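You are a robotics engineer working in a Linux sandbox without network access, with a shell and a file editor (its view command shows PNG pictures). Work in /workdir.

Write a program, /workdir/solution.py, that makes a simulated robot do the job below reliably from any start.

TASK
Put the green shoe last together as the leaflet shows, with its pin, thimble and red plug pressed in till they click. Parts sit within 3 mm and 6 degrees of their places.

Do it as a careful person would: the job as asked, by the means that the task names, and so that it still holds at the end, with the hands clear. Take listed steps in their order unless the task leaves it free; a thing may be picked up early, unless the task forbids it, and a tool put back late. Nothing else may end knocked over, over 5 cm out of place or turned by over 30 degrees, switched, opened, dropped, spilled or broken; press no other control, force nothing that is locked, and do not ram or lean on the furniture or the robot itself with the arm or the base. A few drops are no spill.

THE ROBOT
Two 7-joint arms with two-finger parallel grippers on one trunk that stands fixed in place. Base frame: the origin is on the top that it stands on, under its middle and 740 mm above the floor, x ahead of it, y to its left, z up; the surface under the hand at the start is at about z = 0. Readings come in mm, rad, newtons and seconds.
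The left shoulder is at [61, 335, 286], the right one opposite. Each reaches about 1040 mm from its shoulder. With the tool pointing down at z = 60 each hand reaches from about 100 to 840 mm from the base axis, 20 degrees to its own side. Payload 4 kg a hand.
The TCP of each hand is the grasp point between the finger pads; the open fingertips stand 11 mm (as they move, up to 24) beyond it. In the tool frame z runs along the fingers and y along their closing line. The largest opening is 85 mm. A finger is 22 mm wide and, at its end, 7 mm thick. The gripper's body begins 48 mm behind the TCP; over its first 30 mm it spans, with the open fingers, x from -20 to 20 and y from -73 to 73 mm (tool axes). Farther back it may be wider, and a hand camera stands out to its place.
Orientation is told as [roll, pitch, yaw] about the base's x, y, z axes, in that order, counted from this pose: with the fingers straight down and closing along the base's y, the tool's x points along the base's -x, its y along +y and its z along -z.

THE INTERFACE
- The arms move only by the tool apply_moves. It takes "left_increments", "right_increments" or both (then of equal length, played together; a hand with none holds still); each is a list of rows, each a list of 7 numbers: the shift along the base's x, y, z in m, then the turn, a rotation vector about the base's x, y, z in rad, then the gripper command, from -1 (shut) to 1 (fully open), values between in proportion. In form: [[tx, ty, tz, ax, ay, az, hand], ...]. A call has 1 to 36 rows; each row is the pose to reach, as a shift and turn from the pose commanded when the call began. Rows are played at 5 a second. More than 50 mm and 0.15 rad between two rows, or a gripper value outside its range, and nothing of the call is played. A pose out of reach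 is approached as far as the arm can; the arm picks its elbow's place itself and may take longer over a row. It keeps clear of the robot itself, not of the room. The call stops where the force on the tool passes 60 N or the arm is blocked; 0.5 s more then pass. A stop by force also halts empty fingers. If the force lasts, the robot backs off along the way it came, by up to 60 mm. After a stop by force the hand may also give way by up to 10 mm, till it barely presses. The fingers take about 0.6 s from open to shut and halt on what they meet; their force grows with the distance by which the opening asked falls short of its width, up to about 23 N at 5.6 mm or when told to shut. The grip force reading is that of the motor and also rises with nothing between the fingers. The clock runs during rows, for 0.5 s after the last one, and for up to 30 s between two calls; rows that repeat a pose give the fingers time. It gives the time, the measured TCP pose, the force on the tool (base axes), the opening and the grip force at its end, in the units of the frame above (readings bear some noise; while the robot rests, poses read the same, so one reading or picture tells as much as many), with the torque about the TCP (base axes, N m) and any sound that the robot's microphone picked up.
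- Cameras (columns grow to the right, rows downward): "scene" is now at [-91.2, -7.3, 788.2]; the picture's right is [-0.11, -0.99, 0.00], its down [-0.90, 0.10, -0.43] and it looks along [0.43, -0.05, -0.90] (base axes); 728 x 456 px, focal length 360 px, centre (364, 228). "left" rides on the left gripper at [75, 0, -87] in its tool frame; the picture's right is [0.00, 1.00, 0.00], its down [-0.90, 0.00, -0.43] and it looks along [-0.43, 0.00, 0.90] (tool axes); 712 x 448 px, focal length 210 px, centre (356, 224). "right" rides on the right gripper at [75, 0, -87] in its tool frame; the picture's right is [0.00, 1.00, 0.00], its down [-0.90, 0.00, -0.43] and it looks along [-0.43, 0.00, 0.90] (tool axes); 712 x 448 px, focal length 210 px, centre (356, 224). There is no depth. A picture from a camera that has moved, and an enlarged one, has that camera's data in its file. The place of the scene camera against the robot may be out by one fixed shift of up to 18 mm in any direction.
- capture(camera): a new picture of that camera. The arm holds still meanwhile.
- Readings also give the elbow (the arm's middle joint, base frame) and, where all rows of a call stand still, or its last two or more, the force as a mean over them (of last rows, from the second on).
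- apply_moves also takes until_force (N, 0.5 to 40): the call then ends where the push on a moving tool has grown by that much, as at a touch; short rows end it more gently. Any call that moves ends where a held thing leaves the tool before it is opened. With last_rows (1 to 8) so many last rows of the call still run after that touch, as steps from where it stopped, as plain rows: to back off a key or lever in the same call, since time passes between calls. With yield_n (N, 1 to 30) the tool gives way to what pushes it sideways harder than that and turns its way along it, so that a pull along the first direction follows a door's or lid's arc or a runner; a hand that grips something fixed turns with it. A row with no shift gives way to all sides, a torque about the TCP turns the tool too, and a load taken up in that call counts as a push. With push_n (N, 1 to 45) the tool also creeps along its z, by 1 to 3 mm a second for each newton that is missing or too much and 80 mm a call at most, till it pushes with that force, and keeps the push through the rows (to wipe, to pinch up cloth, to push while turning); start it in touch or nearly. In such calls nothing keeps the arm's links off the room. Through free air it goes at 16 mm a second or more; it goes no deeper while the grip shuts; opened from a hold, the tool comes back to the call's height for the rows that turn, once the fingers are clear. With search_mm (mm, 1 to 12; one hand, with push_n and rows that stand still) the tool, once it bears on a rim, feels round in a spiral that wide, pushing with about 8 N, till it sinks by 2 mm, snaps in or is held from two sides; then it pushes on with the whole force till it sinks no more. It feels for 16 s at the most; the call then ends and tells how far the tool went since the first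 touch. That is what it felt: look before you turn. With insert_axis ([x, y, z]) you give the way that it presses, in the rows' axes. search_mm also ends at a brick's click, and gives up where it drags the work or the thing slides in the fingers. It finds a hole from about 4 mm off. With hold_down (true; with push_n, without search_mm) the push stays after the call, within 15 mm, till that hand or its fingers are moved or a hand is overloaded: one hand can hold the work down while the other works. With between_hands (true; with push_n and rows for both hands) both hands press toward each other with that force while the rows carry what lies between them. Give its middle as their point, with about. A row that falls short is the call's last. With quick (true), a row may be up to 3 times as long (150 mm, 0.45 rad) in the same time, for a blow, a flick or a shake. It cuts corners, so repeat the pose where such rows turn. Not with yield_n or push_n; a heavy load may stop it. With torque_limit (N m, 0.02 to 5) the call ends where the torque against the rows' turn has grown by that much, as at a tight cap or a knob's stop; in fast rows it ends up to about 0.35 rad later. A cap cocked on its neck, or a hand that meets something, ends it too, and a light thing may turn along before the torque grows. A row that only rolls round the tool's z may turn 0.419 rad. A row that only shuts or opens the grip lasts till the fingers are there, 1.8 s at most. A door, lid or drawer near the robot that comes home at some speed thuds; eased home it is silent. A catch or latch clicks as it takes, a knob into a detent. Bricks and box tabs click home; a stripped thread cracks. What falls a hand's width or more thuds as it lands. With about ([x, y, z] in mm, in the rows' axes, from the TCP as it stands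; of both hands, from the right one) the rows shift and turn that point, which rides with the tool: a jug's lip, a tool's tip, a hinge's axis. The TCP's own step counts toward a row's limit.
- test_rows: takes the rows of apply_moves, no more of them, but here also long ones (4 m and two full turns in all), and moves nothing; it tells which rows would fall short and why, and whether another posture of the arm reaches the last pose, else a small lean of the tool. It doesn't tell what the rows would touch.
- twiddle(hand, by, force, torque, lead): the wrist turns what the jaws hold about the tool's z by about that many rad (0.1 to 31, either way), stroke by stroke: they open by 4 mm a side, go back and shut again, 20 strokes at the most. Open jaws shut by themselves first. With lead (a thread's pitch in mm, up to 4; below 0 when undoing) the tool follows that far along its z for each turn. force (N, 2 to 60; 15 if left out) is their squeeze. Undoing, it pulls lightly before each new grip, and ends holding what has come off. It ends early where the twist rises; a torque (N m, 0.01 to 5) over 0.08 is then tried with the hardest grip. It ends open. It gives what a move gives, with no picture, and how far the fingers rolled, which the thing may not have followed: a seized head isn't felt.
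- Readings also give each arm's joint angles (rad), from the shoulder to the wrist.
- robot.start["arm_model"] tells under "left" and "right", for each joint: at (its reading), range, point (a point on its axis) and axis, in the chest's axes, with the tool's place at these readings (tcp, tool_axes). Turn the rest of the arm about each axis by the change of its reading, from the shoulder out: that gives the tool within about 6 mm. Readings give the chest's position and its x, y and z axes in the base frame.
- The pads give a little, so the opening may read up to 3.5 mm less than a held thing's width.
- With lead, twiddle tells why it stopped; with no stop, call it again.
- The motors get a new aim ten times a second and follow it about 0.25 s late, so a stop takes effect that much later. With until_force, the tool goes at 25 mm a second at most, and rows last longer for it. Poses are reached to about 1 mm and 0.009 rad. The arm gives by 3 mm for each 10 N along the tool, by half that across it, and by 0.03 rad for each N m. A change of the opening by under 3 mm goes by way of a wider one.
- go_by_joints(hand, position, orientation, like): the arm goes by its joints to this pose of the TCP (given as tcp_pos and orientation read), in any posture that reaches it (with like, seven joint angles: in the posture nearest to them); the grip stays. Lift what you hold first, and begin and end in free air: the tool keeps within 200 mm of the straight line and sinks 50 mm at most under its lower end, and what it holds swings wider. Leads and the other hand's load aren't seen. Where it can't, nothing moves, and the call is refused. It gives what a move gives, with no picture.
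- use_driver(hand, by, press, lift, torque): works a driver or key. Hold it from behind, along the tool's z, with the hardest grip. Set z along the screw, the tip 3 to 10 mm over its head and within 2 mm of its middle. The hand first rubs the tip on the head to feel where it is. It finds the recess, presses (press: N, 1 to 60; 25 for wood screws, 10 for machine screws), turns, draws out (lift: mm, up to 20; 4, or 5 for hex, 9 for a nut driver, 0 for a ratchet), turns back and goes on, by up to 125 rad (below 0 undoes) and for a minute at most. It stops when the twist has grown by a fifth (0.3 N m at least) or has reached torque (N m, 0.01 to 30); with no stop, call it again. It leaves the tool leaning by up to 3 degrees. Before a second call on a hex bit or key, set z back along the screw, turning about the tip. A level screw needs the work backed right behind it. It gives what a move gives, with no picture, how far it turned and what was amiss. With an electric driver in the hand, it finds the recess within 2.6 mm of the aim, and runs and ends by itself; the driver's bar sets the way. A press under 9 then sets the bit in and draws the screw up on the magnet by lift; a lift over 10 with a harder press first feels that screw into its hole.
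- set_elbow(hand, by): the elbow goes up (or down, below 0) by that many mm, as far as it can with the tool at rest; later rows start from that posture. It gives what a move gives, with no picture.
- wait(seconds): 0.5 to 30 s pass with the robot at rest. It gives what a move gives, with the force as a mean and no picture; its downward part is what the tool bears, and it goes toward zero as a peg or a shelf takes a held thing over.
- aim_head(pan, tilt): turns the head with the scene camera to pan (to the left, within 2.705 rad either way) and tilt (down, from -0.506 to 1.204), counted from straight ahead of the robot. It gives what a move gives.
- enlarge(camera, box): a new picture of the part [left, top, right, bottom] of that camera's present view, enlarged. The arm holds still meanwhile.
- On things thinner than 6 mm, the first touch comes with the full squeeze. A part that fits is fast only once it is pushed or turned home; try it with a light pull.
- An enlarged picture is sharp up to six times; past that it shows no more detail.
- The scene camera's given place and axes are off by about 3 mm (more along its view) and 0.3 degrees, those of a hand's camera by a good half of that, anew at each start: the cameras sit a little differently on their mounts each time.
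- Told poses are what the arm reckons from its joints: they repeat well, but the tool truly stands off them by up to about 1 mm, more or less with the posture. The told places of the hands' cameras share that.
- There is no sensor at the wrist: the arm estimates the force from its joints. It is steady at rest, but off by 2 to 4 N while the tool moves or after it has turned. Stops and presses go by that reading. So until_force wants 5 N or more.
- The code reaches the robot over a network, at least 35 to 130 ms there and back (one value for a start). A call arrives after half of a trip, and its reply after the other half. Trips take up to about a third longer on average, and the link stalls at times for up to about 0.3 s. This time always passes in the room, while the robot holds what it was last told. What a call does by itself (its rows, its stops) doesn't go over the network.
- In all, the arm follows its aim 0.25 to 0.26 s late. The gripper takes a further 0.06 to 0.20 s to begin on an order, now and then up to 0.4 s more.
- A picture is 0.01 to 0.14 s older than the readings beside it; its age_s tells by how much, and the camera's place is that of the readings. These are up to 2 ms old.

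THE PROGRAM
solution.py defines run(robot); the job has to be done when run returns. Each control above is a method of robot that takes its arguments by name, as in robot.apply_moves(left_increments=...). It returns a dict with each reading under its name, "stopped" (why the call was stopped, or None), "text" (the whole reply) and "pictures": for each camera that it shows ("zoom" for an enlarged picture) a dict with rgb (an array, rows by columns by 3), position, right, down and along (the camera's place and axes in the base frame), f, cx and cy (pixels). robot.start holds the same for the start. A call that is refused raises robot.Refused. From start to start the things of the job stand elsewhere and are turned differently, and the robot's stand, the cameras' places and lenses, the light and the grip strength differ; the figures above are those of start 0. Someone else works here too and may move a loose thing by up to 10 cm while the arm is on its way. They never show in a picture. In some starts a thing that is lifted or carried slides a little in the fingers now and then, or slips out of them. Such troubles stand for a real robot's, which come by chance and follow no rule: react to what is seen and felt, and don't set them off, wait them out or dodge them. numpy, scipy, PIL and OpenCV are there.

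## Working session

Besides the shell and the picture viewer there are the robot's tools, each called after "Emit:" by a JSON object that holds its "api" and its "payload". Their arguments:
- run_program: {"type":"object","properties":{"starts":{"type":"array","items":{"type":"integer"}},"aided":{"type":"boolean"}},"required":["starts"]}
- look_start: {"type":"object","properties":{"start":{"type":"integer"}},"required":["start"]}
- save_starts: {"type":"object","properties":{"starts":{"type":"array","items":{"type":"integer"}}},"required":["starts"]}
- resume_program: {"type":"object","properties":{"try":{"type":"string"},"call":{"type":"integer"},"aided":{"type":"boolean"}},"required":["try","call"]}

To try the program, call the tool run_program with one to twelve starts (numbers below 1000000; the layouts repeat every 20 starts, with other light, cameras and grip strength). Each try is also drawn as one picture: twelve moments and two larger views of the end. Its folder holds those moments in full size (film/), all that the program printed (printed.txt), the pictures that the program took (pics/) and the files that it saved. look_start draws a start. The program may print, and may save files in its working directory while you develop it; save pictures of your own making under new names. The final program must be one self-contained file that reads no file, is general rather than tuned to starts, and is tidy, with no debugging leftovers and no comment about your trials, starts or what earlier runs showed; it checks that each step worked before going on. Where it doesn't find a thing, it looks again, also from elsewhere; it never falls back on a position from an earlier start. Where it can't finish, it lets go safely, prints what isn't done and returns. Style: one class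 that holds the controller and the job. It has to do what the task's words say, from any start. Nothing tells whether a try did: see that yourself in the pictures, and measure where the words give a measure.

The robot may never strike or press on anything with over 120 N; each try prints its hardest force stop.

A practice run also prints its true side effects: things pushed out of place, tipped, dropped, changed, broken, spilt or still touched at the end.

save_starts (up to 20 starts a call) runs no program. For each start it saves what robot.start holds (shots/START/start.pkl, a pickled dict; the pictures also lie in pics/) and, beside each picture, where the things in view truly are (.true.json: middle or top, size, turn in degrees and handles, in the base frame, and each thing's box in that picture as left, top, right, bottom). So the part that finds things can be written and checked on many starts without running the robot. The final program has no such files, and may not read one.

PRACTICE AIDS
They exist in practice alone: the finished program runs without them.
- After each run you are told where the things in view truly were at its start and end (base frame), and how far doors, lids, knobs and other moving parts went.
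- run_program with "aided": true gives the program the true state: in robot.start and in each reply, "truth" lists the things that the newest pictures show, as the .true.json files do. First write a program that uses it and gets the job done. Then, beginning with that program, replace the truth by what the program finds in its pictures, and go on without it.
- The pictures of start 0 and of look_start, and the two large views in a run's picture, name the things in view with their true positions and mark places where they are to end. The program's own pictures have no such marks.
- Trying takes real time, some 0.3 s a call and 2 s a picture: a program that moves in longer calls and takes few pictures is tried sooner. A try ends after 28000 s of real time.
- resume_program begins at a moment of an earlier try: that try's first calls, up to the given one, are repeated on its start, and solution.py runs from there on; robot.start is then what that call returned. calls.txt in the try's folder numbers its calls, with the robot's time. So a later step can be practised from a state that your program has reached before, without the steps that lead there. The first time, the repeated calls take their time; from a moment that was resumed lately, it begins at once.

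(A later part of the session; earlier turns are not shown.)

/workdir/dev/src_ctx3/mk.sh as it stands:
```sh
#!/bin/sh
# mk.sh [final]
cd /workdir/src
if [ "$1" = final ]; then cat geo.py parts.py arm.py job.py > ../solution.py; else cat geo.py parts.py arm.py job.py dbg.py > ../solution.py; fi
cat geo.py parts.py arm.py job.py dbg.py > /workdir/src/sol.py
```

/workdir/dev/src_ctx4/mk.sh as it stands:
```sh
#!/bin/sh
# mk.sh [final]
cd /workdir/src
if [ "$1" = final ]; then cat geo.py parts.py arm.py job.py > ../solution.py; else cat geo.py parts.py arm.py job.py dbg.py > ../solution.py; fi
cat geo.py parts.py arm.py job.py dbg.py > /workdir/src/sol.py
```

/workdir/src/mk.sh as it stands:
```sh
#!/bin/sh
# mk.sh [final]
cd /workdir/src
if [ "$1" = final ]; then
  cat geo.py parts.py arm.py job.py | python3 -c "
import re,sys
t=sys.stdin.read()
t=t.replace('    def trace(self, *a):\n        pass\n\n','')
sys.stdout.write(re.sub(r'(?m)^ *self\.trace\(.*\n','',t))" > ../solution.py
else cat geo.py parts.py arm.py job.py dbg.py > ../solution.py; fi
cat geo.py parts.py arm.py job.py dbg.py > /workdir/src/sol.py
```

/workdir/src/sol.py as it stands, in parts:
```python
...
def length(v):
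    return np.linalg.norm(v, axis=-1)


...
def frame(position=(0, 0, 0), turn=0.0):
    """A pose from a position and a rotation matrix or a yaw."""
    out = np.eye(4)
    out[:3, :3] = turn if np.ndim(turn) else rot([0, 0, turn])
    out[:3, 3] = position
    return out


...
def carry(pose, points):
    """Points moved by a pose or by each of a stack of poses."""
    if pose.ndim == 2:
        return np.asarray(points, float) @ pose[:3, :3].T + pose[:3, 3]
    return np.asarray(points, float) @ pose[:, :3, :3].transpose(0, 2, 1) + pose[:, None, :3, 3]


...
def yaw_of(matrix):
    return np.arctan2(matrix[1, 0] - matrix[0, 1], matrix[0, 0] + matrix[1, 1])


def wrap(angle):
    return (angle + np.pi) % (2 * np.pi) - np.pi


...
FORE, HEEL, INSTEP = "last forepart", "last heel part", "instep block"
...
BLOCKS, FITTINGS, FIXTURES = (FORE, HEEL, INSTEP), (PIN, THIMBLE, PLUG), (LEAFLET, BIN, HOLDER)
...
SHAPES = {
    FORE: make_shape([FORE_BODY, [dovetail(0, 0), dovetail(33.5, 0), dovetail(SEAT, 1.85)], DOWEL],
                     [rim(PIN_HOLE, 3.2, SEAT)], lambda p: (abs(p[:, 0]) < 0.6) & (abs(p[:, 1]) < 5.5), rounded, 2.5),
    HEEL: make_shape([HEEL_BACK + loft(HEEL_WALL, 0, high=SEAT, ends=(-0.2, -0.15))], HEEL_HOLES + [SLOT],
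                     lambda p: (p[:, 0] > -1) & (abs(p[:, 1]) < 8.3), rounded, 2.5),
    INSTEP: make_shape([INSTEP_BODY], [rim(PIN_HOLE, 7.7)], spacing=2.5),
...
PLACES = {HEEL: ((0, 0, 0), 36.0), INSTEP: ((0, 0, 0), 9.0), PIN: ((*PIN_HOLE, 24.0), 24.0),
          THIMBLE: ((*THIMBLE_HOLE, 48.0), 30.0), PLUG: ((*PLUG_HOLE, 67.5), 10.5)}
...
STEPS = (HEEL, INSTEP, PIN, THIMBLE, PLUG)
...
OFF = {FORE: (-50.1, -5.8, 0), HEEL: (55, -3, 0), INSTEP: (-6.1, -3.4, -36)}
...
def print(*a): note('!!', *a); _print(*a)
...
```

```bash
cd /workdir/src && ./mk.sh final && cd .. && python -c "import solution" && diff src/final_030.py solution.py; awk 'length>120' solution.py | wc -l; grep -c "trace\|pickle\|truth" solution.py; md5sum solution.py; cp solution.py src/final_041.py
```

```text
857c857,860
<         """Go to a pose on a way that keeps the arm and its load off everything."""
---
>         """Go to a pose on a way that keeps the arm and its load off everything.
> 
>         The elbow is kept up, unless the shoulder has turned over: raising it would then wind the arm up.
>         """
865c868,869
<                 if length(self.now[hand + "_elbow"] - posture(hand, self.aims[hand][None])[2][0]) > 60:
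---
>                 astray = length(self.now[hand + "_elbow"] - posture(hand, self.aims[hand][None])[2][0])
>                 if astray > 60 and abs(self.now[hand + "_joint angles"][2]) < np.pi / 2:
920a925
>         """Bring hands out of the way, with what they hold, and their arms into the usual posture."""
924c929
<                 self.openings[hand] = WIDEST
---
>                 self.openings[hand] = 0 if self.load and self.load.hand == hand else WIDEST
1412a1418
>             self.park(hand)
0
0
5be993abe9f0fcb47486868f051a6730  solution.py
```

Emit:
{"api": "run_program", "payload": {"starts": [170,171,172,173,174,175,176,177,178,179,194,214]}}

```text
start 170: the program ran to its end; ended at 316 s after 288 calls; force stops 0; side effects: none; picture: runs/041_start170/film.png
truly, at the start (base frame, mm): last forepart middle [398.0, 53.0, 23.0], turned 86.0 degrees; last heel part middle [410.0, 291.0, 39.0], turned 100.0 degrees; instep block middle [226.0, 210.0, 21.0], turned 132.0 degrees; lock pin middle [268.0, -182.0, 17.0], turned -19.0 degrees; steel thimble middle [264.0, -251.0, 16.0], turned 77.0 degrees; size plug middle [307.0, -61.0, 7.0], turned -77.0 degrees; leaflet middle [570.0, 84.0, 133.0], turned -89.0 degrees; fittings holder middle [264.0, -117.0, 8.0], turned -93.0 degrees; parts bin middle [551.0, -375.0, 63.0], turned -94.0 degrees
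truly, at the end (base frame, mm): last forepart middle [398.0, 53.0, 23.0], turned 86.0 degrees; last heel part middle [393.0, -52.0, 39.0], turned 85.0 degrees; instep block middle [398.0, 10.0, 57.0], turned 86.0 degrees; lock pin middle [402.0, 24.0, 41.0], turned 127.0 degrees; steel thimble middle [388.0, -76.0, 64.0], turned 88.0 degrees; size plug middle [389.0, -47.0, 74.0], turned -66.0 degrees; parts bin middle [551.0, -375.0, 63.0], turned -94.0 degrees; fittings holder middle [264.0, -117.0, 8.0], turned -93.0 degrees
The shoe last is put together.

start 171: the program ran to its end; ended at 390 s after 358 calls; force stops 0; side effects: none; picture: runs/041_start171/film.png
truly, at the start (base frame, mm): last forepart middle [340.0, 47.0, 23.0], turned 175.0 degrees; last heel part middle [329.0, 283.0, 39.0], turned 152.0 degrees; instep block middle [375.0, 161.0, 21.0], turned 167.0 degrees; lock pin middle [258.0, -223.0, 17.0], turned -96.0 degrees; steel thimble middle [358.0, -256.0, 16.0], turned 22.0 degrees; size plug middle [371.0, -114.0, 7.0], turned -127.0 degrees; parts bin middle [551.0, -375.0, 63.0], turned -94.0 degrees; leaflet middle [573.0, 70.0, 133.0], turned -90.0 degrees; fittings holder middle [326.0, -170.0, 8.0], turned -90.0 degrees
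truly, at the end (base frame, mm): last forepart middle [335.0, 28.0, 23.0], turned 21.0 degrees; last heel part middle [238.0, -13.0, 39.0], turned 21.0 degrees; instep block middle [295.0, 9.0, 57.0], turned 22.0 degrees; lock pin middle [311.0, 12.0, 41.0], turned -150.0 degrees; steel thimble middle [214.0, -19.0, 64.0], turned 76.0 degrees; size plug middle [241.0, -8.0, 74.0], turned -152.0 degrees; parts bin middle [551.0, -375.0, 63.0], turned -94.0 degrees; fittings holder middle [326.0, -170.0, 8.0], turned -90.0 degrees
Trying again: the last forepart is not between the fingers.
The shoe last is put together.

start 172: the program ran to its end; ended at 337 s after 311 calls; force stops 0; side effects: none; picture: runs/041_start172/film.png
truly, at the start (base frame, mm): last forepart middle [295.0, -37.0, 23.0], turned 71.0 degrees; last heel part middle [370.0, 261.0, 39.0], turned -152.0 degrees; instep block middle [299.0, 132.0, 21.0], turned 6.0 degrees; lock pin middle [374.0, -351.0, 17.0], turned 56.0 degrees; steel thimble middle [291.0, -142.0, 16.0], turned 150.0 degrees; size plug middle [152.0, -221.0, 7.0], turned -155.0 degrees; leaflet middle [573.0, -30.0, 133.0], turned -90.0 degrees; fittings holder middle [326.0, -270.0, 8.0], turned -90.0 degrees; parts bin middle [551.0, -475.0, 63.0], turned -94.0 degrees
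truly, at the end (base frame, mm): last forepart middle [309.0, -23.0, 23.0], turned 0.0 degrees; last heel part middle [204.0, -26.0, 39.0], turned -1.0 degrees; instep block middle [265.0, -26.0, 57.0], turned 0.0 degrees; lock pin middle [280.0, -29.0, 41.0], turned 56.0 degrees; steel thimble middle [179.0, -22.0, 64.0], turned -166.0 degrees; size plug middle [208.0, -22.0, 74.0], turned -140.0 degrees; fittings holder middle [326.0, -270.0, 8.0], turned -90.0 degrees; parts bin middle [551.0, -475.0, 63.0], turned -94.0 degrees
The shoe last is put together.

start 173: the program ran to its end; ended at 371 s after 341 calls; force stops 0; side effects: none; picture: runs/041_start173/film.png
truly, at the start (base frame, mm): last forepart middle [149.0, -123.0, 23.0], turned -116.0 degrees; last heel part middle [42.0, 204.0, 39.0], turned 87.0 degrees; instep block middle [235.0, 129.0, 21.0], turned -127.0 degrees; lock pin middle [127.0, 16.0, 17.0], turned 98.0 degrees; steel thimble middle [376.0, -265.0, 16.0], turned 156.0 degrees; size plug middle [152.0, -232.0, 7.0], turned -92.0 degrees; leaflet middle [461.0, 23.0, 133.0], turned -75.0 degrees; parts bin middle [501.0, -475.0, 63.0], turned -94.0 degrees; fittings holder middle [276.0, -270.0, 8.0], turned -90.0 degrees
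truly, at the end (base frame, mm): last forepart middle [162.0, -89.0, 23.0], turned -151.0 degrees; last heel part middle [253.0, -34.0, 39.0], turned -151.0 degrees; instep block middle [199.0, -65.0, 57.0], turned -151.0 degrees; lock pin middle [185.0, -69.0, 41.0], turned 142.0 degrees; steel thimble middle [277.0, -24.0, 64.0], turned -143.0 degrees; size plug middle [252.0, -39.0, 74.0], turned -108.0 degrees; parts bin middle [501.0, -475.0, 63.0], turned -94.0 degrees; fittings holder middle [276.0, -270.0, 8.0], turned -90.0 degrees
Trying again: the last forepart is not where it was seen.
The shoe last is put together.

start 174: the program ran to its end; ended at 507 s after 420 calls; force stops 0; side effects: none; picture: runs/041_start174/film.png
truly, at the start (base frame, mm): last forepart middle [163.0, -20.0, 23.0], turned 149.0 degrees; last heel part middle [184.0, 202.0, 39.0], turned -27.0 degrees; instep block middle [184.0, 404.0, 21.0], turned -72.0 degrees; lock pin middle [55.0, -60.0, 17.0], turned -133.0 degrees; steel thimble middle [292.0, -173.0, 16.0], turned 52.0 degrees; size plug middle [250.0, -126.0, 7.0], turned -79.0 degrees; leaflet middle [389.0, 143.0, 133.0], turned -83.0 degrees; fittings holder middle [176.0, -220.0, 8.0], turned -90.0 degrees
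truly, at the end (base frame, mm): last forepart middle [171.0, 69.0, 23.0], turned 120.0 degrees; last heel part middle [226.0, -21.0, 39.0], turned 120.0 degrees; instep block middle [196.0, 33.0, 57.0], turned 120.0 degrees; lock pin middle [191.0, 47.0, 41.0], turned -101.0 degrees; steel thimble middle [236.0, -44.0, 64.0], turned 100.0 degrees; size plug middle [221.0, -19.0, 74.0], turned -65.0 degrees; parts bin middle [401.0, -425.0, 63.0], turned -94.0 degrees; leaflet middle [389.0, 143.0, 133.0], turned -83.0 degrees; fittings holder middle [176.0, -220.0, 8.0], turned -90.0 degrees
Trying again: the instep block is not between the fingers.
The shoe last is put together.

start 175: the program ran to its end; ended at 316 s after 283 calls; force stops 0; side effects: none; picture: runs/041_start175/film.png
truly, at the start (base frame, mm): last forepart middle [291.0, -70.0, 23.0], turned -138.0 degrees; last heel part middle [376.0, 112.0, 39.0], turned -35.0 degrees; instep block middle [237.0, 247.0, 21.0], turned -25.0 degrees; lock pin middle [433.0, -138.0, 17.0], turned -152.0 degrees; steel thimble middle [461.0, -233.0, 16.0], turned -160.0 degrees; size plug middle [281.0, -226.0, 7.0], turned 82.0 degrees; leaflet middle [623.0, -80.0, 133.0], turned -90.0 degrees; fittings holder middle [376.0, -320.0, 8.0], turned -90.0 degrees; parts bin middle [601.0, -525.0, 63.0], turned -94.0 degrees
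truly, at the end (base frame, mm): last forepart middle [292.0, -69.0, 23.0], turned -138.0 degrees; last heel part middle [367.0, 4.0, 39.0], turned -138.0 degrees; instep block middle [322.0, -37.0, 57.0], turned -137.0 degrees; lock pin middle [309.0, -45.0, 41.0], turned -141.0 degrees; steel thimble middle [387.0, 19.0, 64.0], turned -122.0 degrees; size plug middle [367.0, -1.0, 74.0], turned 93.0 degrees; fittings holder middle [376.0, -320.0, 8.0], turned -90.0 degrees; parts bin middle [601.0, -525.0, 63.0], turned -94.0 degrees
The shoe last is put together.

start 176: the program ran to its end; ended at 405 s after 370 calls; force stops 0; side effects: none; picture: runs/041_start176/film.png
truly, at the start (base frame, mm): last forepart middle [320.0, -168.0, 23.0], turned -88.0 degrees; last heel part middle [304.0, 87.0, 39.0], turned -102.0 degrees; instep block middle [171.0, -15.0, 21.0], turned -138.0 degrees; lock pin middle [406.0, -182.0, 17.0], turned -5.0 degrees; steel thimble middle [227.0, -234.0, 16.0], turned 62.0 degrees; size plug middle [428.0, -316.0, 7.0], turned -25.0 degrees; parts bin middle [551.0, -575.0, 63.0], turned -94.0 degrees; leaflet middle [573.0, -130.0, 133.0], turned -90.0 degrees; fittings holder middle [326.0, -370.0, 8.0], turned -90.0 degrees
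truly, at the end (base frame, mm): last forepart middle [320.0, -167.0, 23.0], turned -88.0 degrees; last heel part middle [313.0, -62.0, 39.0], turned -88.0 degrees; instep block middle [315.0, -123.0, 57.0], turned -88.0 degrees; lock pin middle [313.0, -138.0, 41.0], turned 58.0 degrees; steel thimble middle [315.0, -38.0, 64.0], turned 79.0 degrees; size plug middle [317.0, -66.0, 74.0], turned -39.0 degrees; fittings holder middle [326.0, -370.0, 8.0], turned -90.0 degrees; parts bin middle [551.0, -575.0, 63.0], turned -94.0 degrees; leaflet middle [573.0, -130.0, 133.0], turned -90.0 degrees
Trying again: the instep block is not between the fingers.
Trying again: the instep block is not between the fingers.
Trying again: the instep block is not where it was seen.
The shoe last is put together.

start 177: the program ran to its end; ended at 364 s after 322 calls; force stops 0; side effects: none; picture: runs/041_start177/film.png
truly, at the start (base frame, mm): last forepart middle [263.0, -86.0, 23.0], turned -33.0 degrees; last heel part middle [274.0, 161.0, 39.0], turned 113.0 degrees; instep block middle [280.0, 333.0, 21.0], turned 92.0 degrees; lock pin middle [140.0, 46.0, 17.0], turned -64.0 degrees; steel thimble middle [462.0, -168.0, 16.0], turned -9.0 degrees; leaflet middle [497.0, 101.0, 133.0], turned -97.0 degrees; parts bin middle [501.0, -425.0, 63.0], turned -94.0 degrees; fittings holder middle [276.0, -220.0, 8.0], turned -90.0 degrees
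truly, at the end (base frame, mm): last forepart middle [262.0, -86.0, 23.0], turned -32.0 degrees; last heel part middle [170.0, -33.0, 39.0], turned -32.0 degrees; instep block middle [223.0, -65.0, 57.0], turned -32.0 degrees; lock pin middle [234.0, -76.0, 41.0], turned -4.0 degrees; steel thimble middle [151.0, -17.0, 64.0], turned 137.0 degrees; size plug middle [176.0, -32.0, 74.0], turned 122.0 degrees; parts bin middle [501.0, -425.0, 63.0], turned -94.0 degrees; fittings holder middle [276.0, -220.0, 8.0], turned -90.0 degrees; leaflet middle [497.0, 101.0, 133.0], turned -97.0 degrees
The shoe last is put together.

start 178: the program ran to its end; ended at 346 s after 323 calls; force stops 0; side effects: none; picture: runs/041_start178/film.png
truly, at the start (base frame, mm): last forepart middle [337.0, -93.0, 23.0], turned 47.0 degrees; last heel part middle [282.0, 84.0, 39.0], turned 13.0 degrees; instep block middle [425.0, 68.0, 21.0], turned 3.0 degrees; lock pin middle [451.0, -142.0, 17.0], turned -29.0 degrees; steel thimble middle [181.0, -191.0, 16.0], turned 8.0 degrees; parts bin middle [601.0, -525.0, 63.0], turned -94.0 degrees; leaflet middle [623.0, -80.0, 133.0], turned -90.0 degrees; fittings holder middle [376.0, -320.0, 8.0], turned -90.0 degrees
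truly, at the end (base frame, mm): last forepart middle [291.0, -100.0, 23.0], turned -60.0 degrees; last heel part middle [235.0, -9.0, 39.0], turned -60.0 degrees; instep block middle [265.0, -63.0, 57.0], turned -60.0 degrees; lock pin middle [271.0, -78.0, 41.0], turned 45.0 degrees; steel thimble middle [225.0, 14.0, 64.0], turned 21.0 degrees; size plug middle [241.0, -11.0, 74.0], turned 132.0 degrees; fittings holder middle [376.0, -320.0, 8.0], turned -90.0 degrees; parts bin middle [601.0, -525.0, 63.0], turned -94.0 degrees
The shoe last is put together.

start 179: the program ran to its end; ended at 428 s after 367 calls; force stops 0; side effects: none; picture: runs/041_start179/film.png
truly, at the start (base frame, mm): last forepart middle [322.0, -128.0, 23.0], turned -32.0 degrees; last heel part middle [292.0, 146.0, 39.0], turned 142.0 degrees; instep block middle [303.0, 325.0, 21.0], turned -147.0 degrees; lock pin middle [192.0, -114.0, 17.0], turned 48.0 degrees; steel thimble middle [358.0, -339.0, 16.0], turned -97.0 degrees; size plug middle [314.0, -4.0, 7.0], turned -129.0 degrees; leaflet middle [523.0, -30.0, 133.0], turned -90.0 degrees; fittings holder middle [276.0, -270.0, 8.0], turned -90.0 degrees; parts bin middle [501.0, -475.0, 63.0], turned -94.0 degrees
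truly, at the end (base frame, mm): last forepart middle [290.0, -100.0, 23.0], turned -59.0 degrees; last heel part middle [233.0, -10.0, 39.0], turned -59.0 degrees; instep block middle [266.0, -63.0, 57.0], turned -59.0 degrees; lock pin middle [270.0, -78.0, 41.0], turned 94.0 degrees; steel thimble middle [223.0, 13.0, 64.0], turned -6.0 degrees; size plug middle [239.0, -11.0, 74.0], turned -99.0 degrees; parts bin middle [501.0, -475.0, 63.0], turned -94.0 degrees; fittings holder middle [276.0, -270.0, 8.0], turned -90.0 degrees
The shoe last is put together.

start 194: the program ran to its end; ended at 597 s after 492 calls; force stops 0; side effects: none; picture: runs/041_start194/film.png
truly, at the start (base frame, mm): last forepart middle [163.0, -20.0, 23.0], turned 149.0 degrees; last heel part middle [184.0, 202.0, 39.0], turned -27.0 degrees; instep block middle [184.0, 404.0, 21.0], turned -72.0 degrees; lock pin middle [55.0, -60.0, 17.0], turned -133.0 degrees; steel thimble middle [292.0, -173.0, 16.0], turned 52.0 degrees; size plug middle [250.0, -127.0, 7.0], turned -79.0 degrees; leaflet middle [389.0, 142.0, 133.0], turned -83.0 degrees; fittings holder middle [176.0, -220.0, 8.0], turned -90.0 degrees; parts bin middle [401.0, -425.0, 63.0], turned -94.0 degrees
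truly, at the end (base frame, mm): last forepart middle [171.0, 70.0, 23.0], turned 119.0 degrees; last heel part middle [226.0, -22.0, 39.0], turned 119.0 degrees; instep block middle [196.0, 33.0, 57.0], turned 119.0 degrees; lock pin middle [190.0, 47.0, 41.0], turned -150.0 degrees; steel thimble middle [235.0, -45.0, 64.0], turned 74.0 degrees; size plug middle [220.0, -20.0, 74.0], turned -66.0 degrees; parts bin middle [401.0, -425.0, 63.0], turned -94.0 degrees; leaflet middle [389.0, 142.0, 133.0], turned -83.0 degrees; fittings holder middle [176.0, -220.0, 8.0], turned -90.0 degrees
Trying again: the lock pin is not between the fingers.
Trying again: the lock pin is not between the fingers.
The shoe last is put together.

start 214: the program ran to its end; ended at 541 s after 441 calls; force stops 0; side effects: none; picture: runs/041_start214/film.png
truly, at the start (base frame, mm): last forepart middle [163.0, -20.0, 23.0], turned 149.0 degrees; last heel part middle [184.0, 202.0, 39.0], turned -27.0 degrees; instep block middle [184.0, 404.0, 21.0], turned -72.0 degrees; lock pin middle [55.0, -60.0, 17.0], turned -133.0 degrees; steel thimble middle [292.0, -173.0, 16.0], turned 52.0 degrees; size plug middle [250.0, -126.0, 7.0], turned -79.0 degrees; leaflet middle [389.0, 143.0, 133.0], turned -83.0 degrees; fittings holder middle [176.0, -220.0, 8.0], turned -90.0 degrees; parts bin middle [401.0, -425.0, 63.0], turned -94.0 degrees
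truly, at the end (base frame, mm): last forepart middle [171.0, 70.0, 23.0], turned 119.0 degrees; last heel part middle [226.0, -22.0, 39.0], turned 119.0 degrees; instep block middle [196.0, 33.0, 57.0], turned 119.0 degrees; lock pin middle [190.0, 47.0, 41.0], turned -117.0 degrees; steel thimble middle [235.0, -45.0, 64.0], turned -107.0 degrees; size plug middle [220.0, -20.0, 74.0], turned -67.0 degrees; parts bin middle [401.0, -425.0, 63.0], turned -94.0 degrees; leaflet middle [389.0, 143.0, 133.0], turned -83.0 degrees; fittings holder middle [176.0, -220.0, 8.0], turned -90.0 degrees
Trying again: the steel thimble is not between the fingers.
The shoe last is put together.
```

```bash
cd /workdir && md5sum solution.py && cat > src/chk2.py <<'EOF'
# compact form: start; then x y z yaw for forepart, heel, instep, pin, thimble, plug
import sys
from sol import *
from builtins import print
for line in sys.stdin:
    v=[float(x) for x in line.split()]
    if not v: continue
    d=dict(zip((FORE,*STEPS),np.reshape(v[1:],(6,4))))
    P={n:frame([*d[n][:2],d[n][2]-SHAPES[n].middle[2]+(36 if n==INSTEP else 0)],np.radians(d[n][3]))@frame(OFF.get(n,(0,0,0))) for n in d}
    print(int(v[0]),' '.join(f"{n.split()[1]} {length(carry(P[FORE],PLACES[n][0])-P[n][:3,3]):.1f}" + (f"/{np.degrees(wrap(yaw_of(P[n])-yaw_of(P[FORE]))):.0f}deg" if n in BLOCKS else '') for n in STEPS))
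EOF
cd src && python chk2.py <<'EOF'
170 398 53 23 86 393 -52 39 85 398 10 57 86 402 24 41 127 388 -76 64 88 389 -47 74 -66
171 335 28 23 21 238 -13 39 21 295 9 57 22 311 12 41 -150 214 -19 64 76 241 -8 74 -152
172 309 -23 23 0 204 -26 39 -1 265 -26 57 0 280 -29 41 56 179 -22 64 -166 208 -22 74 -140
173 162 -89 23 -151 253 -34 39 -151 199 -65 57 -151 185 -69 41 142 277 -24 64 -143 252 -39 74 -108
174 171 69 23 120 226 -21 39 120 196 33 57 120 191 47 41 -101 236 -44 64 100 221 -19 74 -65
175 292 -69 23 -138 367 4 39 -138 322 -37 57 -137 309 -45 41 -141 387 19 64 -122 367 -1 74 93
176 320 -167 23 -88 313 -62 39 -88 315 -123 57 -88 313 -138 41 58 315 -38 64 79 317 -66 74 -39
177 262 -86 23 -32 170 -33 39 -32 223 -65 57 -32 234 -76 41 -4 151 -17 64 137 176 -32 74 122
178 291 -100 23 -60 235 -9 39 -60 265 -63 57 -60 271 -78 41 45 225 14 64 21 241 -11 74 132
179 290 -100 23 -59 233 -10 39 -59 266 -63 57 -59 270 -78 41 94 223 13 64 -6 239 -11 74 -99
194 171 70 23 119 226 -22 39 119 196 33 57 119 190 47 41 -150 235 -45 64 74 220 -20 74 -66
214 171 70 23 119 226 -22 39 119 196 33 57 119 190 47 41 -117 235 -45 64 -107 220 -20 74 -67
EOF
```

```text
5be993abe9f0fcb47486868f051a6730  solution.py
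170 heel 0.7/-1deg block 1.4/0deg pin 0.6 thimble 1.4 plug 1.4
171 heel 0.9/0deg block 1.2/1deg pin 1.1 thimble 0.6 plug 0.9
172 heel 1.3/-1deg block 0.8/0deg pin 0.5 thimble 1.3 plug 0.5
173 heel 1.7/0deg block 0.8/0deg pin 1.0 thimble 2.4 plug 2.3
174 heel 0.7/0deg block 1.4/0deg pin 0.7 thimble 0.8 plug 0.6
175 heel 1.5/0deg block 1.5/1deg pin 0.9 thimble 1.7 plug 1.3
176 heel 0.8/0deg block 1.2/0deg pin 0.5 thimble 1.0 plug 0.6
177 heel 1.5/0deg block 0.7/0deg pin 0.7 thimble 0.9 plug 1.0
178 heel 1.8/0deg block 2.0/0deg pin 0.7 thimble 1.9 plug 1.3
179 heel 1.5/0deg block 1.0/0deg pin 0.5 thimble 1.8 plug 2.2
194 heel 2.2/0deg block 1.7/0deg pin 0.6 thimble 1.8 plug 1.6
214 heel 2.2/0deg block 1.7/0deg pin 0.6 thimble 1.8 plug 1.6
```

View /workdir/runs/041_start194/film.png

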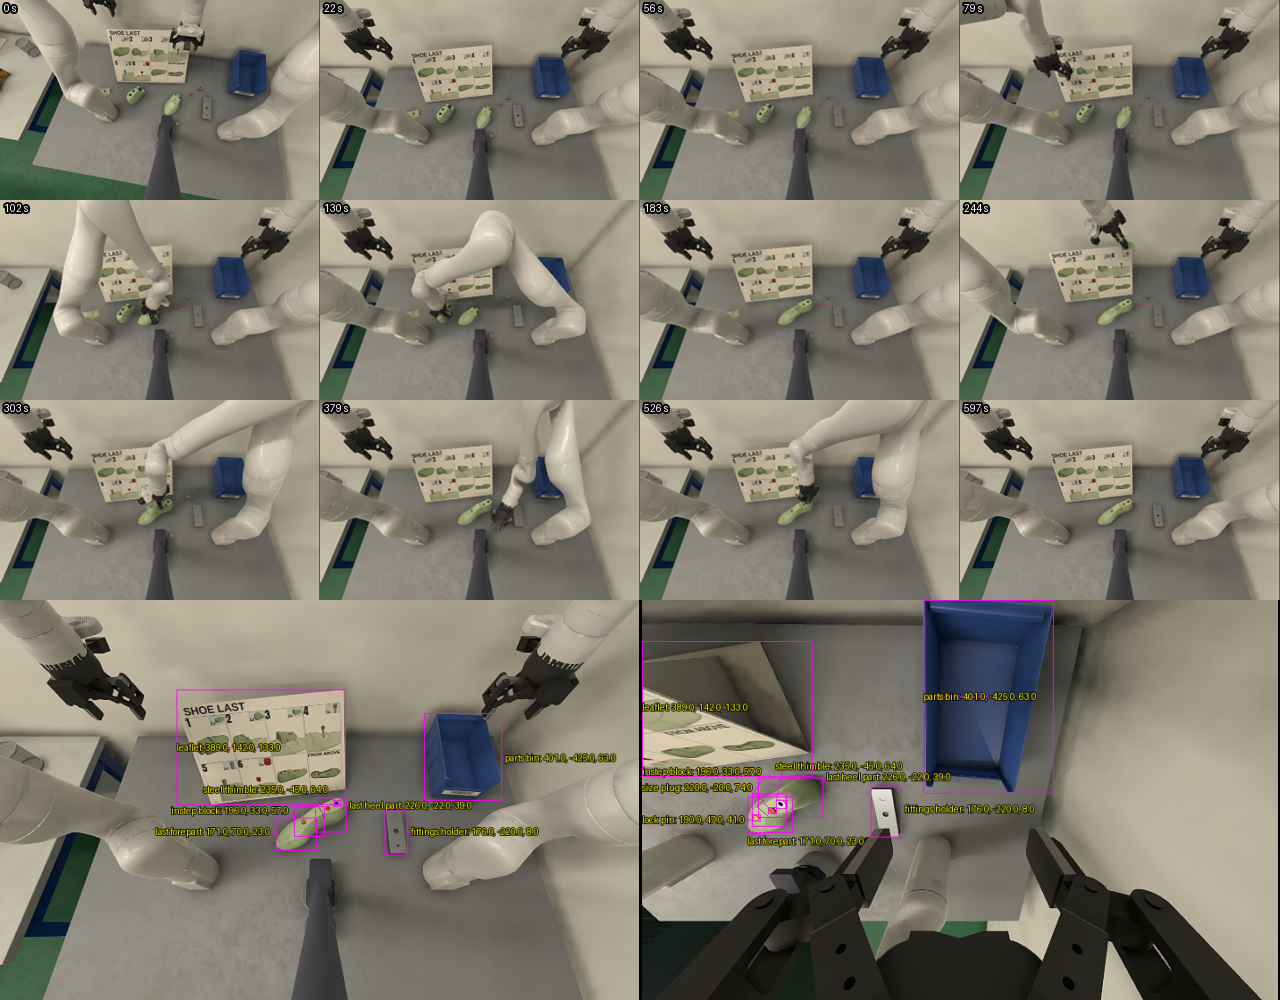

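Emit:
{"api": "run_program", "payload": {"starts": [160,161,162,163,164,165,166,167,168,169]}}

```text
start 160: the program ran to its end; ended at 383 s after 357 calls; force stops 0; side effects: none; picture: runs/042_start160/film.png
truly, at the start (base frame, mm): last forepart middle [231.0, -85.0, 23.0], turned 24.0 degrees; last heel part middle [269.0, 128.0, 39.0], turned 78.0 degrees; instep block middle [89.0, 152.0, 21.0], turned 9.0 degrees; lock pin middle [211.0, 10.0, 17.0], turned 41.0 degrees; steel thimble middle [347.0, -135.0, 16.0], turned -42.0 degrees; size plug middle [335.0, -262.0, 23.0], turned -79.0 degrees; leaflet middle [490.0, 94.0, 133.0], turned -89.0 degrees; fittings holder middle [326.0, -260.0, 8.0], turned -54.0 degrees; parts bin middle [501.0, -425.0, 63.0], turned -94.0 degrees
truly, at the end (base frame, mm): last forepart middle [247.0, -92.0, 23.0], turned -10.0 degrees; last heel part middle [143.0, -75.0, 39.0], turned -12.0 degrees; instep block middle [204.0, -87.0, 57.0], turned -10.0 degrees; lock pin middle [218.0, -93.0, 41.0], turned -30.0 degrees; steel thimble middle [119.0, -68.0, 64.0], turned 83.0 degrees; size plug middle [148.0, -72.0, 74.0], turned -73.0 degrees; parts bin middle [501.0, -425.0, 63.0], turned -94.0 degrees; fittings holder middle [326.0, -260.0, 8.0], turned -54.0 degrees; leaflet middle [490.0, 94.0, 133.0], turned -89.0 degrees
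Trying again: the last forepart is not where it was seen.
Trying again: the last forepart is not between the fingers.
Trying again: the last forepart is not between the fingers.
The shoe last is put together.

start 161: the program ran to its end; ended at 300 s after 287 calls; force stops 0; side effects: none; picture: runs/042_start161/film.png
truly, at the start (base frame, mm): last forepart middle [265.0, -20.0, 23.0], turned 54.0 degrees; last heel part middle [446.0, 114.0, 39.0], turned 89.0 degrees; instep block middle [308.0, 247.0, 21.0], turned -56.0 degrees; lock pin middle [429.0, -39.0, 17.0], turned 148.0 degrees; steel thimble middle [263.0, -303.0, 16.0], turned 26.0 degrees; size plug middle [419.0, -348.0, 7.0], turned -76.0 degrees; fittings holder middle [376.0, -220.0, 8.0], turned -90.0 degrees; leaflet middle [603.0, 5.0, 133.0], turned -90.0 degrees; parts bin middle [601.0, -425.0, 63.0], turned -94.0 degrees
truly, at the end (base frame, mm): last forepart middle [265.0, -20.0, 23.0], turned 55.0 degrees; last heel part middle [207.0, -107.0, 39.0], turned 55.0 degrees; instep block middle [241.0, -57.0, 57.0], turned 55.0 degrees; lock pin middle [253.0, -47.0, 41.0], turned 157.0 degrees; steel thimble middle [190.0, -126.0, 64.0], turned 69.0 degrees; size plug middle [206.0, -102.0, 74.0], turned -157.0 degrees; fittings holder middle [376.0, -220.0, 8.0], turned -90.0 degrees; parts bin middle [601.0, -425.0, 63.0], turned -94.0 degrees
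The shoe last is put together.

start 162: the program ran to its end; ended at 338 s after 315 calls; force stops 0; side effects: none; picture: runs/042_start162/film.png
truly, at the start (base frame, mm): last forepart middle [177.0, -189.0, 23.0], turned 143.0 degrees; last heel part middle [180.0, -3.0, 39.0], turned 61.0 degrees; instep block middle [403.0, 193.0, 21.0], turned 112.0 degrees; lock pin middle [337.0, -200.0, 17.0], turned 35.0 degrees; steel thimble middle [310.0, -160.0, 16.0], turned 50.0 degrees; size plug middle [424.0, -311.0, 7.0], turned -179.0 degrees; leaflet middle [562.0, -129.0, 133.0], turned -87.0 degrees; fittings holder middle [326.0, -370.0, 8.0], turned -90.0 degrees; parts bin middle [551.0, -575.0, 63.0], turned -94.0 degrees
truly, at the end (base frame, mm): last forepart middle [340.0, 47.0, 23.0], turned 60.0 degrees; last heel part middle [290.0, -46.0, 39.0], turned 60.0 degrees; instep block middle [321.0, 8.0, 57.0], turned 60.0 degrees; lock pin middle [331.0, 19.0, 41.0], turned 156.0 degrees; steel thimble middle [275.0, -66.0, 64.0], turned 38.0 degrees; size plug middle [289.0, -41.0, 74.0], turned -165.0 degrees; fittings holder middle [326.0, -370.0, 8.0], turned -90.0 degrees; parts bin middle [551.0, -575.0, 63.0], turned -94.0 degrees; leaflet middle [562.0, -129.0, 133.0], turned -87.0 degrees
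The shoe last is put together.

start 163: the program ran to its end; ended at 453 s after 413 calls; force stops 0; side effects: none; picture: runs/042_start163/film.png
truly, at the start (base frame, mm): last forepart middle [233.0, -223.0, 23.0], turned -93.0 degrees; last heel part middle [263.0, 22.0, 39.0], turned -17.0 degrees; instep block middle [218.0, 252.0, 21.0], turned 157.0 degrees; lock pin middle [486.0, -267.0, 17.0], turned -1.0 degrees; steel thimble middle [379.0, -48.0, 16.0], turned -129.0 degrees; size plug middle [177.0, -372.0, 7.0], turned -166.0 degrees; leaflet middle [551.0, 2.0, 133.0], turned -90.0 degrees; fittings holder middle [326.0, -370.0, 8.0], turned -90.0 degrees; parts bin middle [551.0, -575.0, 63.0], turned -94.0 degrees
truly, at the end (base frame, mm): last forepart middle [260.0, -131.0, 23.0], turned -60.0 degrees; last heel part middle [204.0, -42.0, 39.0], turned -60.0 degrees; instep block middle [235.0, -95.0, 57.0], turned -59.0 degrees; lock pin middle [240.0, -109.0, 41.0], turned 29.0 degrees; steel thimble middle [194.0, -19.0, 64.0], turned -113.0 degrees; size plug middle [209.0, -43.0, 74.0], turned -91.0 degrees; fittings holder middle [326.0, -370.0, 8.0], turned -90.0 degrees; parts bin middle [551.0, -575.0, 63.0], turned -94.0 degrees
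Trying again: the instep block is not where it was seen.
The shoe last is put together.

start 164: the program ran to its end; ended at 361 s after 317 calls; force stops 0; side effects: none; picture: runs/042_start164/film.png
truly, at the start (base frame, mm): last forepart middle [210.0, -59.0, 23.0], turned -175.0 degrees; last heel part middle [71.0, 118.0, 39.0], turned 82.0 degrees; instep block middle [188.0, 139.0, 21.0], turned -57.0 degrees; lock pin middle [254.0, -164.0, 17.0], turned -35.0 degrees; steel thimble middle [5.0, -91.0, 16.0], turned -39.0 degrees; size plug middle [88.0, -142.0, 7.0], turned 38.0 degrees; leaflet middle [412.0, -1.0, 133.0], turned -88.0 degrees; parts bin middle [401.0, -475.0, 63.0], turned -94.0 degrees; fittings holder middle [176.0, -270.0, 8.0], turned -90.0 degrees
truly, at the end (base frame, mm): last forepart middle [229.0, -70.0, 23.0], turned -60.0 degrees; last heel part middle [174.0, 20.0, 39.0], turned -60.0 degrees; instep block middle [205.0, -33.0, 57.0], turned -60.0 degrees; lock pin middle [210.0, -48.0, 41.0], turned 10.0 degrees; steel thimble middle [164.0, 43.0, 64.0], turned -41.0 degrees; size plug middle [179.0, 18.0, 74.0], turned 54.0 degrees; parts bin middle [401.0, -475.0, 63.0], turned -94.0 degrees; fittings holder middle [176.0, -270.0, 8.0], turned -90.0 degrees
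The shoe last is put together.

start 165: the program ran to its end; ended at 508 s after 405 calls; force stops 0; side effects: none; picture: runs/042_start165/film.png
truly, at the start (base frame, mm): last forepart middle [249.0, -122.0, 23.0], turned 115.0 degrees; last heel part middle [188.0, 64.0, 39.0], turned -31.0 degrees; instep block middle [357.0, 228.0, 21.0], turned 78.0 degrees; steel thimble middle [177.0, -267.0, 16.0], turned 48.0 degrees; size plug middle [349.0, -104.0, 7.0], turned -58.0 degrees; leaflet middle [487.0, -50.0, 133.0], turned -87.0 degrees; parts bin middle [501.0, -525.0, 63.0], turned -94.0 degrees; fittings holder middle [276.0, -320.0, 8.0], turned -90.0 degrees
truly, at the end (base frame, mm): last forepart middle [160.0, -90.0, 23.0], turned -150.0 degrees; last heel part middle [249.0, -34.0, 39.0], turned -150.0 degrees; instep block middle [196.0, -65.0, 57.0], turned -150.0 degrees; lock pin middle [182.0, -70.0, 41.0], turned 172.0 degrees; steel thimble middle [272.0, -24.0, 64.0], turned 92.0 degrees; size plug middle [247.0, -40.0, 74.0], turned -43.0 degrees; fittings holder middle [276.0, -320.0, 8.0], turned -90.0 degrees; parts bin middle [501.0, -525.0, 63.0], turned -94.0 degrees
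The shoe last is put together.

start 166: the program ran to its end; ended at 372 s after 317 calls; force stops 0; side effects: none; picture: runs/042_start166/film.png
truly, at the start (base frame, mm): last forepart middle [325.0, -201.0, 23.0], turned -6.0 degrees; last heel part middle [207.0, 87.0, 39.0], turned -177.0 degrees; instep block middle [234.0, 203.0, 21.0], turned 84.0 degrees; lock pin middle [125.0, -182.0, 17.0], turned -46.0 degrees; steel thimble middle [236.0, 8.0, 16.0], turned -7.0 degrees; size plug middle [293.0, -14.0, 7.0], turned -135.0 degrees; leaflet middle [523.0, -80.0, 133.0], turned -90.0 degrees; fittings holder middle [276.0, -320.0, 8.0], turned -90.0 degrees; parts bin middle [501.0, -525.0, 63.0], turned -94.0 degrees
truly, at the end (base frame, mm): last forepart middle [276.0, -139.0, 23.0], turned -30.0 degrees; last heel part middle [183.0, -89.0, 39.0], turned -30.0 degrees; instep block middle [236.0, -119.0, 57.0], turned -29.0 degrees; lock pin middle [248.0, -129.0, 41.0], turned 30.0 degrees; steel thimble middle [163.0, -74.0, 64.0], turned 6.0 degrees; size plug middle [189.0, -87.0, 74.0], turned -136.0 degrees; fittings holder middle [276.0, -320.0, 8.0], turned -90.0 degrees; parts bin middle [501.0, -525.0, 63.0], turned -94.0 degrees; leaflet middle [523.0, -80.0, 133.0], turned -90.0 degrees
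The shoe last is put together.

start 167: the program ran to its end; ended at 356 s after 322 calls; force stops 0; side effects: none; picture: runs/042_start167/film.png
truly, at the start (base frame, mm): last forepart middle [71.0, 178.0, 23.0], turned 82.0 degrees; last heel part middle [201.0, 23.0, 39.0], turned 94.0 degrees; instep block middle [289.0, 367.0, 21.0], turned -96.0 degrees; lock pin middle [72.0, -145.0, 17.0], turned -109.0 degrees; steel thimble middle [40.0, 66.0, 16.0], turned 14.0 degrees; size plug middle [108.0, -57.0, 7.0], turned -87.0 degrees; leaflet middle [370.0, 66.0, 133.0], turned -92.0 degrees; fittings holder middle [176.0, -170.0, 8.0], turned -90.0 degrees
truly, at the end (base frame, mm): last forepart middle [195.0, 170.0, 23.0], turned 91.0 degrees; last heel part middle [200.0, 64.0, 39.0], turned 90.0 degrees; instep block middle [199.0, 126.0, 57.0], turned 91.0 degrees; lock pin middle [202.0, 141.0, 41.0], turned 177.0 degrees; steel thimble middle [197.0, 40.0, 64.0], turned 15.0 degrees; size plug middle [196.0, 69.0, 74.0], turned -72.0 degrees; parts bin middle [401.0, -375.0, 63.0], turned -94.0 degrees; fittings holder middle [176.0, -170.0, 8.0], turned -90.0 degrees; leaflet middle [370.0, 66.0, 133.0], turned -92.0 degrees
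The shoe last is put together.

start 168: the program ran to its end; ended at 730 s after 546 calls; force stops 0; side effects: none; picture: runs/042_start168/film.png
truly, at the start (base frame, mm): last forepart middle [327.0, 9.0, 23.0], turned -49.0 degrees; last heel part middle [166.0, 35.0, 39.0], turned 105.0 degrees; instep block middle [197.0, 320.0, 21.0], turned -104.0 degrees; lock pin middle [323.0, -148.0, 17.0], turned -82.0 degrees; steel thimble middle [505.0, -316.0, 16.0], turned 11.0 degrees; size plug middle [554.0, -160.0, 7.0], turned 23.0 degrees; fittings holder middle [376.0, -220.0, 8.0], turned -90.0 degrees; parts bin middle [601.0, -425.0, 63.0], turned -94.0 degrees; leaflet middle [566.0, 87.0, 133.0], turned -98.0 degrees
truly, at the end (base frame, mm): last forepart middle [328.0, 8.0, 23.0], turned -49.0 degrees; last heel part middle [256.0, 85.0, 39.0], turned -49.0 degrees; instep block middle [297.0, 40.0, 57.0], turned -49.0 degrees; lock pin middle [305.0, 26.0, 41.0], turned -39.0 degrees; steel thimble middle [242.0, 106.0, 64.0], turned -108.0 degrees; size plug middle [262.0, 85.0, 74.0], turned 28.0 degrees; fittings holder middle [376.0, -220.0, 8.0], turned -90.0 degrees; parts bin middle [601.0, -425.0, 63.0], turned -94.0 degrees
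Trying again: the steel thimble is not between the fingers.
Trying again: the size plug is not between the fingers.
The shoe last is put together.

start 169: the program ran to its end; ended at 398 s after 345 calls; force stops 0; side effects: none; picture: runs/042_start169/film.png
truly, at the start (base frame, mm): last forepart middle [144.0, -32.0, 23.0], turned -128.0 degrees; last heel part middle [193.0, 209.0, 39.0], turned 112.0 degrees; instep block middle [7.0, 172.0, 21.0], turned -63.0 degrees; lock pin middle [281.0, -169.0, 17.0], turned -74.0 degrees; steel thimble middle [74.0, -210.0, 16.0], turned -29.0 degrees; size plug middle [321.0, -160.0, 7.0], turned -34.0 degrees; leaflet middle [370.0, 85.0, 133.0], turned -93.0 degrees; parts bin middle [401.0, -425.0, 63.0], turned -94.0 degrees; fittings holder middle [176.0, -220.0, 8.0], turned -90.0 degrees
truly, at the end (base frame, mm): last forepart middle [145.0, -33.0, 23.0], turned -128.0 degrees; last heel part middle [207.0, 53.0, 39.0], turned -127.0 degrees; instep block middle [170.0, 4.0, 57.0], turned -127.0 degrees; lock pin middle [158.0, -6.0, 41.0], turned -82.0 degrees; steel thimble middle [225.0, 71.0, 64.0], turned 37.0 degrees; size plug middle [208.0, 48.0, 74.0], turned 94.0 degrees; parts bin middle [401.0, -425.0, 63.0], turned -94.0 degrees; fittings holder middle [176.0, -220.0, 8.0], turned -90.0 degrees; leaflet middle [370.0, 85.0, 133.0], turned -93.0 degrees
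The shoe last is put together.
```

```bash
cd /workdir && md5sum solution.py runs/042_start169/solution.py runs/041_start170/solution.py && cd src && python chk2.py <<'EOF'
160 247 -92 23 -10 143 -75 39 -12 204 -87 57 -10 218 -93 41 -30 119 -68 64 83 148 -72 74 -73
161 265 -20 23 55 207 -107 39 55 241 -57 57 55 253 -47 41 157 190 -126 64 69 206 -102 74 -157
162 340 47 23 60 290 -46 39 60 321 8 57 60 331 19 41 156 275 -66 64 38 289 -41 74 -165
163 260 -131 23 -60 204 -42 39 -60 235 -95 57 -59 240 -109 41 29 194 -19 64 -113 209 -43 74 -91
164 229 -70 23 -60 174 20 39 -60 205 -33 57 -60 210 -48 41 10 164 43 64 -41 179 18 74 54
165 160 -90 23 -150 249 -34 39 -150 196 -65 57 -150 182 -70 41 172 272 -24 64 92 247 -40 74 -43
166 276 -139 23 -30 183 -89 39 -30 236 -119 57 -29 248 -129 41 30 163 -74 64 6 189 -87 74 -136
167 195 170 23 91 200 64 39 90 199 126 57 91 202 141 41 177 197 40 64 15 196 69 74 -72
168 328 8 23 -49 256 85 39 -49 297 40 57 -49 305 26 41 -39 242 106 64 -108 262 85 74 28
169 145 -33 23 -128 207 53 39 -127 170 4 57 -127 158 -6 41 -82 225 71 64 37 208 48 74 94
EOF
cd .. && grep -l "not between" runs/04[12]_*/printed.txt | wc -l; cat runs/04[12]_*/printed.txt | sort | uniq -c; grep -l "not where" runs/04[12]_*/printed.txt
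```

```text
5be993abe9f0fcb47486868f051a6730  solution.py
5be993abe9f0fcb47486868f051a6730  runs/042_start169/solution.py
5be993abe9f0fcb47486868f051a6730  runs/041_start170/solution.py
160 heel 0.8/-2deg block 0.9/0deg pin 0.8 thimble 1.7 plug 1.8
161 heel 0.9/0deg block 1.0/0deg pin 0.5 thimble 1.0 plug 0.7
162 heel 0.8/0deg block 1.1/0deg pin 0.7 thimble 0.7 plug 1.1
163 heel 1.3/0deg block 1.5/1deg pin 0.7 thimble 1.1 plug 1.4
164 heel 0.7/0deg block 0.5/0deg pin 0.8 thimble 0.8 plug 0.6
165 heel 1.3/0deg block 1.4/0deg pin 0.7 thimble 1.1 plug 1.0
166 heel 0.8/0deg block 0.9/1deg pin 0.7 thimble 0.7 plug 1.0
167 heel 1.8/-1deg block 1.0/0deg pin 0.8 thimble 0.7 plug 0.5
168 heel 1.2/0deg block 0.7/0deg pin 0.6 thimble 0.8 plug 0.7
169 heel 1.0/1deg block 1.1/1deg pin 0.8 thimble 1.6 plug 2.1
7
     22 The shoe last is put together.
      3 Trying again: the instep block is not between the fingers.
      2 Trying again: the instep block is not where it was seen.
      3 Trying again: the last forepart is not between the fingers.
      2 Trying again: the last forepart is not where it was seen.
      2 Trying again: the lock pin is not between the fingers.
      1 Trying again: the size plug is not between the fingers.
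      2 Trying again: the steel thimble is not between the fingers.
runs/041_start173/printed.txt
runs/041_start176/printed.txt
runs/042_start160/printed.txt
runs/042_start163/printed.txt
```

View /workdir/runs/042_start160/film.png

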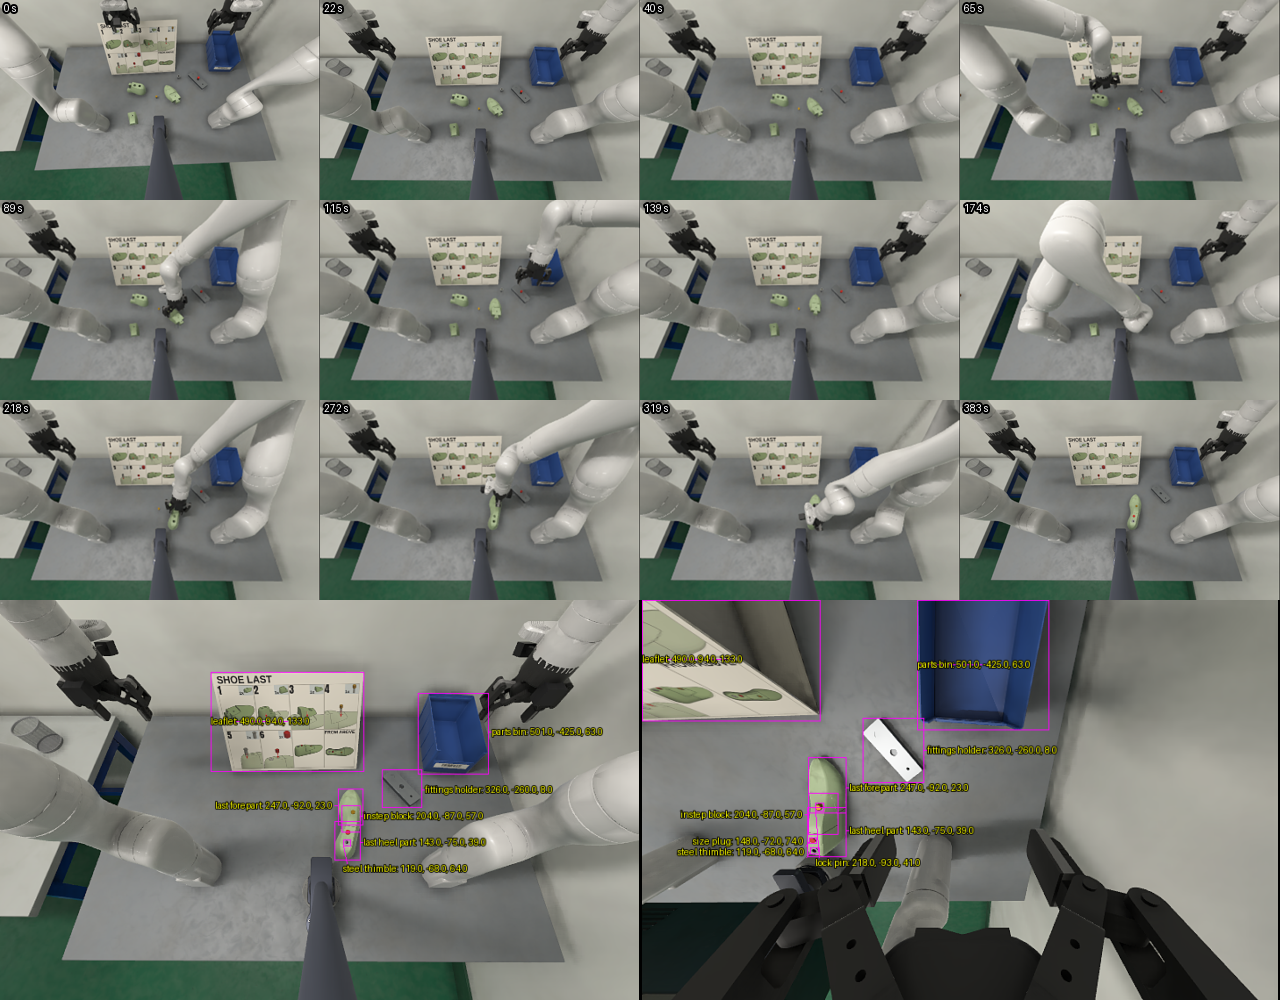

